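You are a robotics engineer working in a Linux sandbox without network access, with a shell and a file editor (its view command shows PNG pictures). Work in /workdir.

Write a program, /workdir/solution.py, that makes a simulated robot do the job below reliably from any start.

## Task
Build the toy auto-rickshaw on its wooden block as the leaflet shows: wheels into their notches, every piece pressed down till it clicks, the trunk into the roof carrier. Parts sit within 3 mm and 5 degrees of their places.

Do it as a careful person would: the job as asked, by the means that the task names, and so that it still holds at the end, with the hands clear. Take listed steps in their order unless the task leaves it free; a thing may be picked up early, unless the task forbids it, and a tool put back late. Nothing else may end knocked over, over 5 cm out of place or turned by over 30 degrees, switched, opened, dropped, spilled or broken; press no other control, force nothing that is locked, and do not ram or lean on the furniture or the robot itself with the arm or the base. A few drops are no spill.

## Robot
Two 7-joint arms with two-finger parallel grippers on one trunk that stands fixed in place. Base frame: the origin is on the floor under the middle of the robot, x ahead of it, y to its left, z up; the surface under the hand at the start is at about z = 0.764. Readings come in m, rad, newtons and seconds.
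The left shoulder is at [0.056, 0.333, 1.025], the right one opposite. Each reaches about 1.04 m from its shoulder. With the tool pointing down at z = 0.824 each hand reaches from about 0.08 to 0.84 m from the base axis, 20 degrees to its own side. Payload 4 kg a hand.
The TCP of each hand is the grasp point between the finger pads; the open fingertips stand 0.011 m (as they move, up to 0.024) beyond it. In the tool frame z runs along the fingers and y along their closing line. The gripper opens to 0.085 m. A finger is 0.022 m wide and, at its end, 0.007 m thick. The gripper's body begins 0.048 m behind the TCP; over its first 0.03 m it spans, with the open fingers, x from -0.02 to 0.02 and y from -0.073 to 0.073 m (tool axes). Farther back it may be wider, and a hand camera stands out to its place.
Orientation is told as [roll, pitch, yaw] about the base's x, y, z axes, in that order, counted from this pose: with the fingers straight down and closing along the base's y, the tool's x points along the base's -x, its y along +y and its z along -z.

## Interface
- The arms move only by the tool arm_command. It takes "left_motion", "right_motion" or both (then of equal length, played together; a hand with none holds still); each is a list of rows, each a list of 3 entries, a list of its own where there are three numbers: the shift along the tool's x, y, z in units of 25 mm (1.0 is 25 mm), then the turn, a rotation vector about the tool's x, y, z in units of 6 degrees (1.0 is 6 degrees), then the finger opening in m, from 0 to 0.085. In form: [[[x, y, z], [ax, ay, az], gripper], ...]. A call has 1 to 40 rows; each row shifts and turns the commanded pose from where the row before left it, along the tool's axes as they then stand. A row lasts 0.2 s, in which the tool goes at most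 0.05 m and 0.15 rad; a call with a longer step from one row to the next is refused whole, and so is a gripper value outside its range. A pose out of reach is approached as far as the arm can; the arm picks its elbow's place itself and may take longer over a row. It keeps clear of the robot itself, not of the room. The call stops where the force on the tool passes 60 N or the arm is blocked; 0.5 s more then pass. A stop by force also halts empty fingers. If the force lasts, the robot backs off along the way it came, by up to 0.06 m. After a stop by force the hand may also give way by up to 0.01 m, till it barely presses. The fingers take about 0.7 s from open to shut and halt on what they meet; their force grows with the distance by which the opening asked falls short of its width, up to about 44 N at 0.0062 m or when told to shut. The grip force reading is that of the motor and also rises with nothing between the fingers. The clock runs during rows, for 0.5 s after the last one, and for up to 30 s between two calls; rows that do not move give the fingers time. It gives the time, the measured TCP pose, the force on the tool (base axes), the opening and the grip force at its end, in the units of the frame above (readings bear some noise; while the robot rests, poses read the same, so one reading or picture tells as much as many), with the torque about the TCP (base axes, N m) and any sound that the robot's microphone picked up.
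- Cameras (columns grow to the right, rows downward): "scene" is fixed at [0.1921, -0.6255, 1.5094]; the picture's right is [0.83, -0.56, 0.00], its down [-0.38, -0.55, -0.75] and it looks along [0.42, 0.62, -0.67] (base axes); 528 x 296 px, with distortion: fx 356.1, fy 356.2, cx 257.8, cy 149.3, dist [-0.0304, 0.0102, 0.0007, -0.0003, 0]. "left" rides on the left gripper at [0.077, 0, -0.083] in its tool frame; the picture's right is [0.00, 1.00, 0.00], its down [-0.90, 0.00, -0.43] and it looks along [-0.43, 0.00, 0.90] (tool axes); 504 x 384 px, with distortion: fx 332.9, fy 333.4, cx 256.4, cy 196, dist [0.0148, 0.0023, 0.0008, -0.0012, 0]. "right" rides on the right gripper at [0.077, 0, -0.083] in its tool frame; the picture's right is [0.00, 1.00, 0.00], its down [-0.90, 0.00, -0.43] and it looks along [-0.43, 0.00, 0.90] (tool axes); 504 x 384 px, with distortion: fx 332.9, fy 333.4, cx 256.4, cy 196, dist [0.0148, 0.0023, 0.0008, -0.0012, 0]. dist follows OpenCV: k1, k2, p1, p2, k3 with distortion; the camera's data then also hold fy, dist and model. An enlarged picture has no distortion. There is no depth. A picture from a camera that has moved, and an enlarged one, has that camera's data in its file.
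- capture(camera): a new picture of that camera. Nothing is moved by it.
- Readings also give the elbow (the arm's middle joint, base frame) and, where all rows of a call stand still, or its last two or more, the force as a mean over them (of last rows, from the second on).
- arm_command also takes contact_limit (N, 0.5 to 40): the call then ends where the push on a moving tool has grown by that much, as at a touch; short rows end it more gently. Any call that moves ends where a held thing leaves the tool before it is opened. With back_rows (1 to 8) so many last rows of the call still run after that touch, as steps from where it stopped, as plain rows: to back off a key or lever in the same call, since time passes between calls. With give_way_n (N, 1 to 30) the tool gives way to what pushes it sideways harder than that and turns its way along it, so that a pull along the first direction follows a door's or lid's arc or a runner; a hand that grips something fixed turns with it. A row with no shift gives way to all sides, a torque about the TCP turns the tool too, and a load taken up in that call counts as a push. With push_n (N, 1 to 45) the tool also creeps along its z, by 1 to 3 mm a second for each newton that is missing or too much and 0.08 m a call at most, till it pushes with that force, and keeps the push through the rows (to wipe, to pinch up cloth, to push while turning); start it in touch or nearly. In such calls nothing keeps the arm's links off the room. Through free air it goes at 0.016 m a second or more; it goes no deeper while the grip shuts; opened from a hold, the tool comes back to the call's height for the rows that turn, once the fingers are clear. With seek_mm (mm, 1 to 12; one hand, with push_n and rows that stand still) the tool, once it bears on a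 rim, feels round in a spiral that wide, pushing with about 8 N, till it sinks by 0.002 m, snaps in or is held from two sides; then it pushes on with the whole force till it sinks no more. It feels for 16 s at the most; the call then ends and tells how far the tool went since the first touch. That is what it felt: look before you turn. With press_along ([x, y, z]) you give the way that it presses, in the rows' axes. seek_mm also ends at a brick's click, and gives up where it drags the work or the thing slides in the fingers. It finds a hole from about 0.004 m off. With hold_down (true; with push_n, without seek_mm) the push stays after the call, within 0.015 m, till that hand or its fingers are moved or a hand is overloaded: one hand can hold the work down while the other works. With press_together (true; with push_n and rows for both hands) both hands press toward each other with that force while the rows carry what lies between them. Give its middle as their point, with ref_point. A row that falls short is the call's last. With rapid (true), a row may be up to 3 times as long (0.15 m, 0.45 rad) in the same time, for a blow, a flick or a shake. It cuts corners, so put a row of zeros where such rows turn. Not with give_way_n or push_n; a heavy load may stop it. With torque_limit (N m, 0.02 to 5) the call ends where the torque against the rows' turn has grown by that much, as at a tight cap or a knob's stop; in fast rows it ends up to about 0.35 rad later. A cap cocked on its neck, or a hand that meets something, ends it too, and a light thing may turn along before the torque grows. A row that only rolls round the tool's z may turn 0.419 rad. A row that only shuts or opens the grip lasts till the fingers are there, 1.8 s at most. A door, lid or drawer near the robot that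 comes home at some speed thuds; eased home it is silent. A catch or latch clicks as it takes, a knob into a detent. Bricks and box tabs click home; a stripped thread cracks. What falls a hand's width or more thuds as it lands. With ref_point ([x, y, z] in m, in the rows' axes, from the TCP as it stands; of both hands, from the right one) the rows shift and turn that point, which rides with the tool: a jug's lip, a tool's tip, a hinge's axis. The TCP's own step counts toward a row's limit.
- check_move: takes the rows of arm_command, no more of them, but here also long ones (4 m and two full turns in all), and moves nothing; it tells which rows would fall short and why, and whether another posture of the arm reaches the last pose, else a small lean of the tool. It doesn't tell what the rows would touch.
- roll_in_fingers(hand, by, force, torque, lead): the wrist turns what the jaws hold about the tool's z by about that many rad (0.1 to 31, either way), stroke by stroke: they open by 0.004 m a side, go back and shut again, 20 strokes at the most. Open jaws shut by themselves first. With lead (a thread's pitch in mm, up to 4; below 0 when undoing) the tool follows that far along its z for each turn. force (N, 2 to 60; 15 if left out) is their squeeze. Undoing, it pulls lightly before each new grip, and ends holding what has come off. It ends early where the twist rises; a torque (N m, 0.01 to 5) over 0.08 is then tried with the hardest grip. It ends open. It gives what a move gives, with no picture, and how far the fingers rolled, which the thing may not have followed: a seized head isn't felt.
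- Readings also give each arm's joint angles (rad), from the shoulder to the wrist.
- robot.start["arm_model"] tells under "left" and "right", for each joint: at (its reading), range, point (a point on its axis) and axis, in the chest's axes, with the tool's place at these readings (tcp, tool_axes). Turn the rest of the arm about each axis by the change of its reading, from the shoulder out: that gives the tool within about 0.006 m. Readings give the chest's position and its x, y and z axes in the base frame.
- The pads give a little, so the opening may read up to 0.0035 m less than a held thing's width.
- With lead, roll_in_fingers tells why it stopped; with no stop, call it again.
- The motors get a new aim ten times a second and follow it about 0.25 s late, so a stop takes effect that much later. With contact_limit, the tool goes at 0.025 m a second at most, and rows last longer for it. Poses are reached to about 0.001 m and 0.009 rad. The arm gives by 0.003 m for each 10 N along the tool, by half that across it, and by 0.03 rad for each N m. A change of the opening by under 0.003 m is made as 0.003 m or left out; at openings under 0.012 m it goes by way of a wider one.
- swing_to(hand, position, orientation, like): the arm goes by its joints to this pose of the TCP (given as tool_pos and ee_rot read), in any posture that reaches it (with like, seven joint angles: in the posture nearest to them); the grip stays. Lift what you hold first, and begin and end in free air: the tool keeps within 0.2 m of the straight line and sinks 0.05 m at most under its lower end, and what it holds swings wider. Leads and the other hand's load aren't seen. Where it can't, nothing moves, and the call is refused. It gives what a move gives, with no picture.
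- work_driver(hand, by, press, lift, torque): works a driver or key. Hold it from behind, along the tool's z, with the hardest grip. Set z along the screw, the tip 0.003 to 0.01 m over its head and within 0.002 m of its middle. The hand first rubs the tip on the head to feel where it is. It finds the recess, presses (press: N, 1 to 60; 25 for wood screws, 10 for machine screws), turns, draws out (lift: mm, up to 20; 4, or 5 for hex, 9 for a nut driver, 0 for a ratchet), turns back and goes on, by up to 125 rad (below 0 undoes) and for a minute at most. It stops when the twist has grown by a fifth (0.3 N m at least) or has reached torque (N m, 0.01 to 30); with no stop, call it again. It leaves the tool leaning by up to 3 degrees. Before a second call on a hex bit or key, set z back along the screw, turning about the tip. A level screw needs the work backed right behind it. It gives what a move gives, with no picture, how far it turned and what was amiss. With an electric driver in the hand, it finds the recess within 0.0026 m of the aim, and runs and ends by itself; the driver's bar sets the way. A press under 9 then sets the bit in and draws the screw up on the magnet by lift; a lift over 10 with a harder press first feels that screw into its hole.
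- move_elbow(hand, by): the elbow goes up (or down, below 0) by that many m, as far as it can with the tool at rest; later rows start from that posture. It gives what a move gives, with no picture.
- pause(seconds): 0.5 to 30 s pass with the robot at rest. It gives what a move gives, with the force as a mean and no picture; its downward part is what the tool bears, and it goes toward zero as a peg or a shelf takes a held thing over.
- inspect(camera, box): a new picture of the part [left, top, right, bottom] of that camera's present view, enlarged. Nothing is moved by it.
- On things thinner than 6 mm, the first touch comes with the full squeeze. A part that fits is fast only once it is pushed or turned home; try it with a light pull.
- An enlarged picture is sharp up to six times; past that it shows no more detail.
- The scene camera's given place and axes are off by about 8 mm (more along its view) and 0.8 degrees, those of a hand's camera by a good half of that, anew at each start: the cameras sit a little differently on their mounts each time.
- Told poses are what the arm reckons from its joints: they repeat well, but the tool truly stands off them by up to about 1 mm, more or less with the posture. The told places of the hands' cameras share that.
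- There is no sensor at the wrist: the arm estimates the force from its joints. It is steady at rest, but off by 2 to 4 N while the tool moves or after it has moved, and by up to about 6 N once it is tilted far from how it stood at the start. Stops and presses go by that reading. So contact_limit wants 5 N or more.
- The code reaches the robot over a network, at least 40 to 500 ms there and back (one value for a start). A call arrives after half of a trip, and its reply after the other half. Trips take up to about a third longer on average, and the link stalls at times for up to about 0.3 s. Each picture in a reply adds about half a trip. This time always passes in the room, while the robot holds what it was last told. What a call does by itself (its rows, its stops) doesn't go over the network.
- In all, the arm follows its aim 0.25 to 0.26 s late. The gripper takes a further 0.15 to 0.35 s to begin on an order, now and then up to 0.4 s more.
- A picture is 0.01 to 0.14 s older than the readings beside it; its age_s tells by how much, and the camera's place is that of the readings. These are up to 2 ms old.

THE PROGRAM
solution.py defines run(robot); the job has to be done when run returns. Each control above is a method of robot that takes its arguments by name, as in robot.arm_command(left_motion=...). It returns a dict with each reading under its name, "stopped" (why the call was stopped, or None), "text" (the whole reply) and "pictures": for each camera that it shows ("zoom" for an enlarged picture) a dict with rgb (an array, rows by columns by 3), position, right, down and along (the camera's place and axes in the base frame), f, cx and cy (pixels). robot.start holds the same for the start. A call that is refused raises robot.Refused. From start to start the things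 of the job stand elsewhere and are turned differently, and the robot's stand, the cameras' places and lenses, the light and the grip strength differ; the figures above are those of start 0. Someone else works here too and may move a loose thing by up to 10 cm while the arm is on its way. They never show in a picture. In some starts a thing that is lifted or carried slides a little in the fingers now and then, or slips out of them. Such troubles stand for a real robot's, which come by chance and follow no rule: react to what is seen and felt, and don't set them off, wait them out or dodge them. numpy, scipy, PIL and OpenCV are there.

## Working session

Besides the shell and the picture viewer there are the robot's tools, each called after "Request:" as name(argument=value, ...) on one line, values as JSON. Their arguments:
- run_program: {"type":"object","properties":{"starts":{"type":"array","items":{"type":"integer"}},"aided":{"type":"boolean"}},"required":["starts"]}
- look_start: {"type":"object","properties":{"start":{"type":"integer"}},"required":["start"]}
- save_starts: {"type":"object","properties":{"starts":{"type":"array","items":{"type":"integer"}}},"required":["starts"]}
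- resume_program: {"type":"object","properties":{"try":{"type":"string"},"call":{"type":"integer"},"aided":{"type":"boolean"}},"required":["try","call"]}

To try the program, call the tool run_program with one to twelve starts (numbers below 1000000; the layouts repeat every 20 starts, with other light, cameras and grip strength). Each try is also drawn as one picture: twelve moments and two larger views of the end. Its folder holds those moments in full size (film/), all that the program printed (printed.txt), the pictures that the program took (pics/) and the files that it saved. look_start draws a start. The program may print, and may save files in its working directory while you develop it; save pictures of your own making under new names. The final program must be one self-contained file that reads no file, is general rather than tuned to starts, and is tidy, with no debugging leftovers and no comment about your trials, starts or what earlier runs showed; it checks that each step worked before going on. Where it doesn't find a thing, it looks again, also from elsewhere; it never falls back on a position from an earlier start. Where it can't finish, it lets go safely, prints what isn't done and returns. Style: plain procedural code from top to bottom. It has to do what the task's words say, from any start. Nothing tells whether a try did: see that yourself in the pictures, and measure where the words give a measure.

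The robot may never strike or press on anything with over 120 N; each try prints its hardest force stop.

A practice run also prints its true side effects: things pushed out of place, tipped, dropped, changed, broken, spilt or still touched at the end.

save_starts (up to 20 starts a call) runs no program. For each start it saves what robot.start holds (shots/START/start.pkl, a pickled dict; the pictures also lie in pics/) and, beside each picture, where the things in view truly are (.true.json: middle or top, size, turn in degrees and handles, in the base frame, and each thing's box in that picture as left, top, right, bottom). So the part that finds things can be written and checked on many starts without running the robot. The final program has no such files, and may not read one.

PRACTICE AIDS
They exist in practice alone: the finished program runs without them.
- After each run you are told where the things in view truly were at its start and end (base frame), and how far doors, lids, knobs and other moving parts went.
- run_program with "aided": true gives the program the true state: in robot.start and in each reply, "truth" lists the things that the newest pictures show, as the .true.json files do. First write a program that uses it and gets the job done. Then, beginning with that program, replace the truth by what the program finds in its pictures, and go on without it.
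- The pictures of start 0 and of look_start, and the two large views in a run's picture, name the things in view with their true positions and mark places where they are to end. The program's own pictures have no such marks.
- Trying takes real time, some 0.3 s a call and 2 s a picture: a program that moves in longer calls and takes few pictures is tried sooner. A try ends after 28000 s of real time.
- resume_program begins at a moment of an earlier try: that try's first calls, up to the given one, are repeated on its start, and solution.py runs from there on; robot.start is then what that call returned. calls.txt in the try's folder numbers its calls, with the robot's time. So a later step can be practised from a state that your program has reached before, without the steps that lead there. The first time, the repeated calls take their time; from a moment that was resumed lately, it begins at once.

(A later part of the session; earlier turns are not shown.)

View /workdir/lost_a.png

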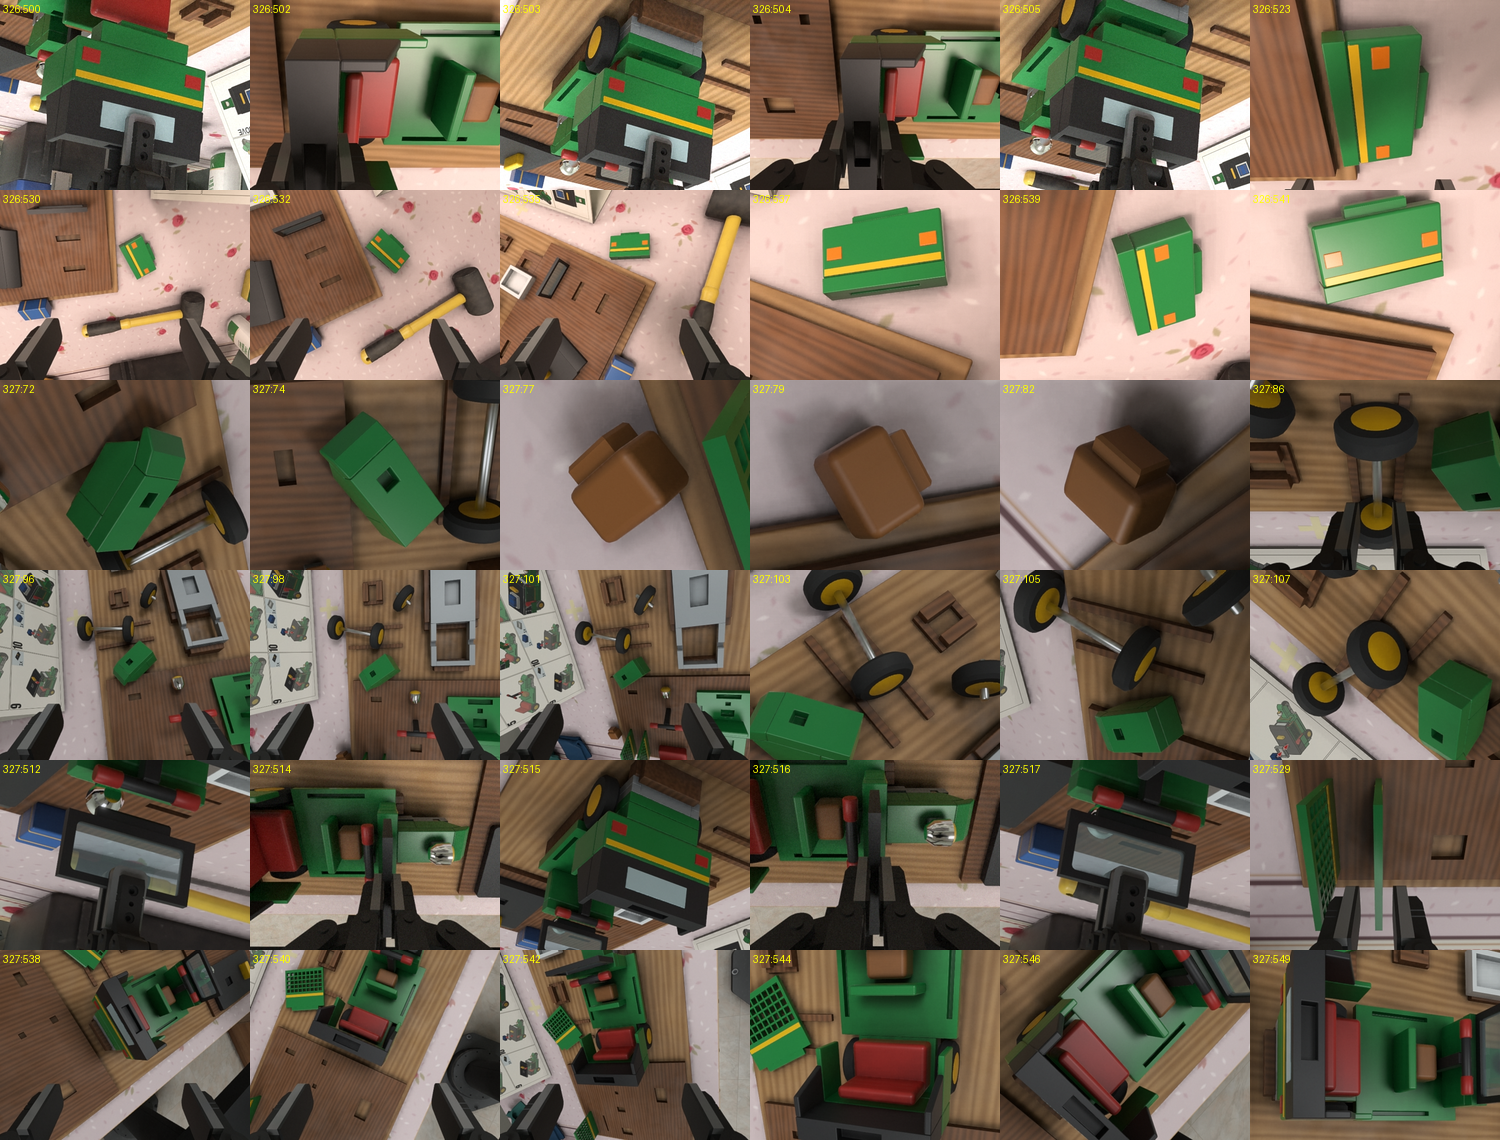

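View /workdir/lost_b.png

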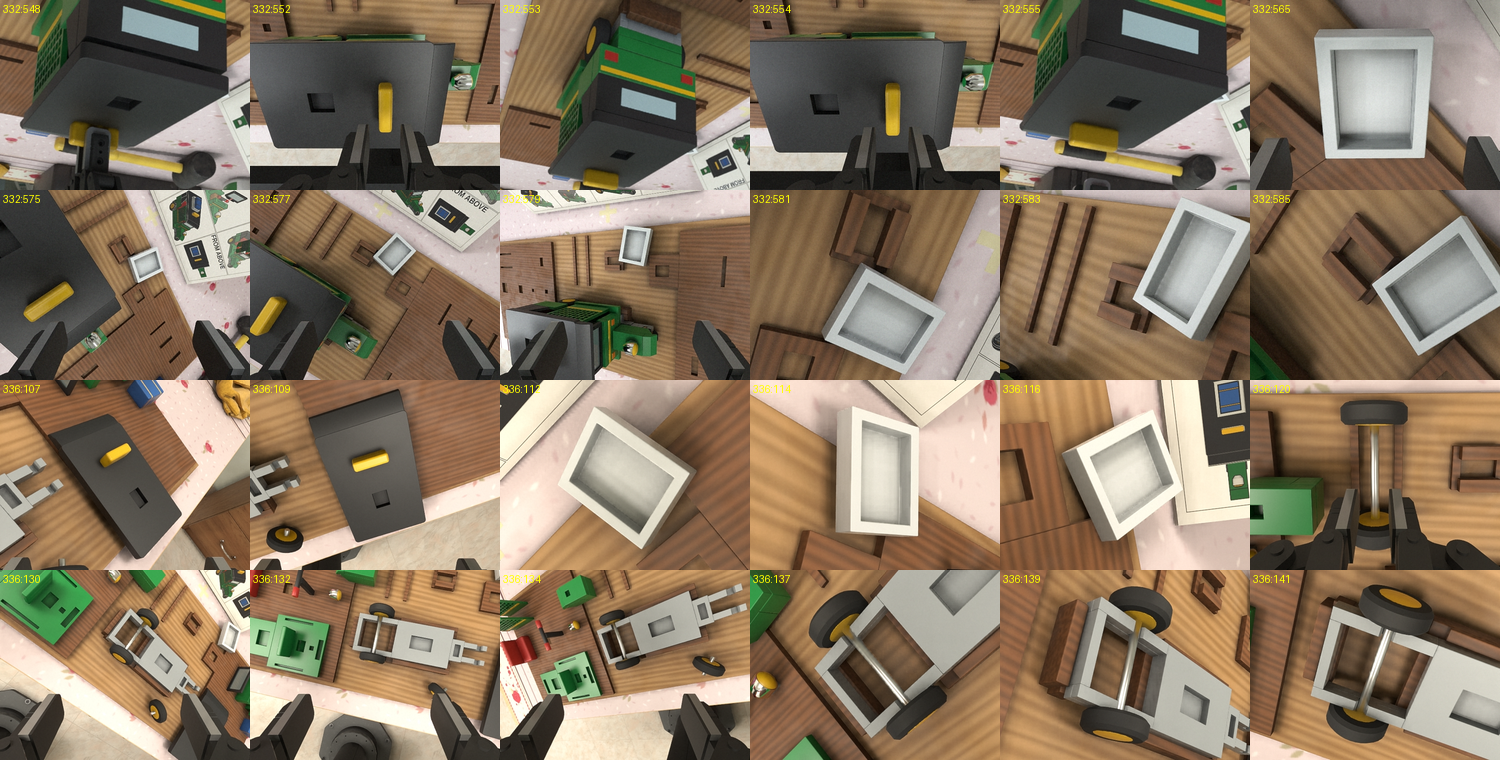

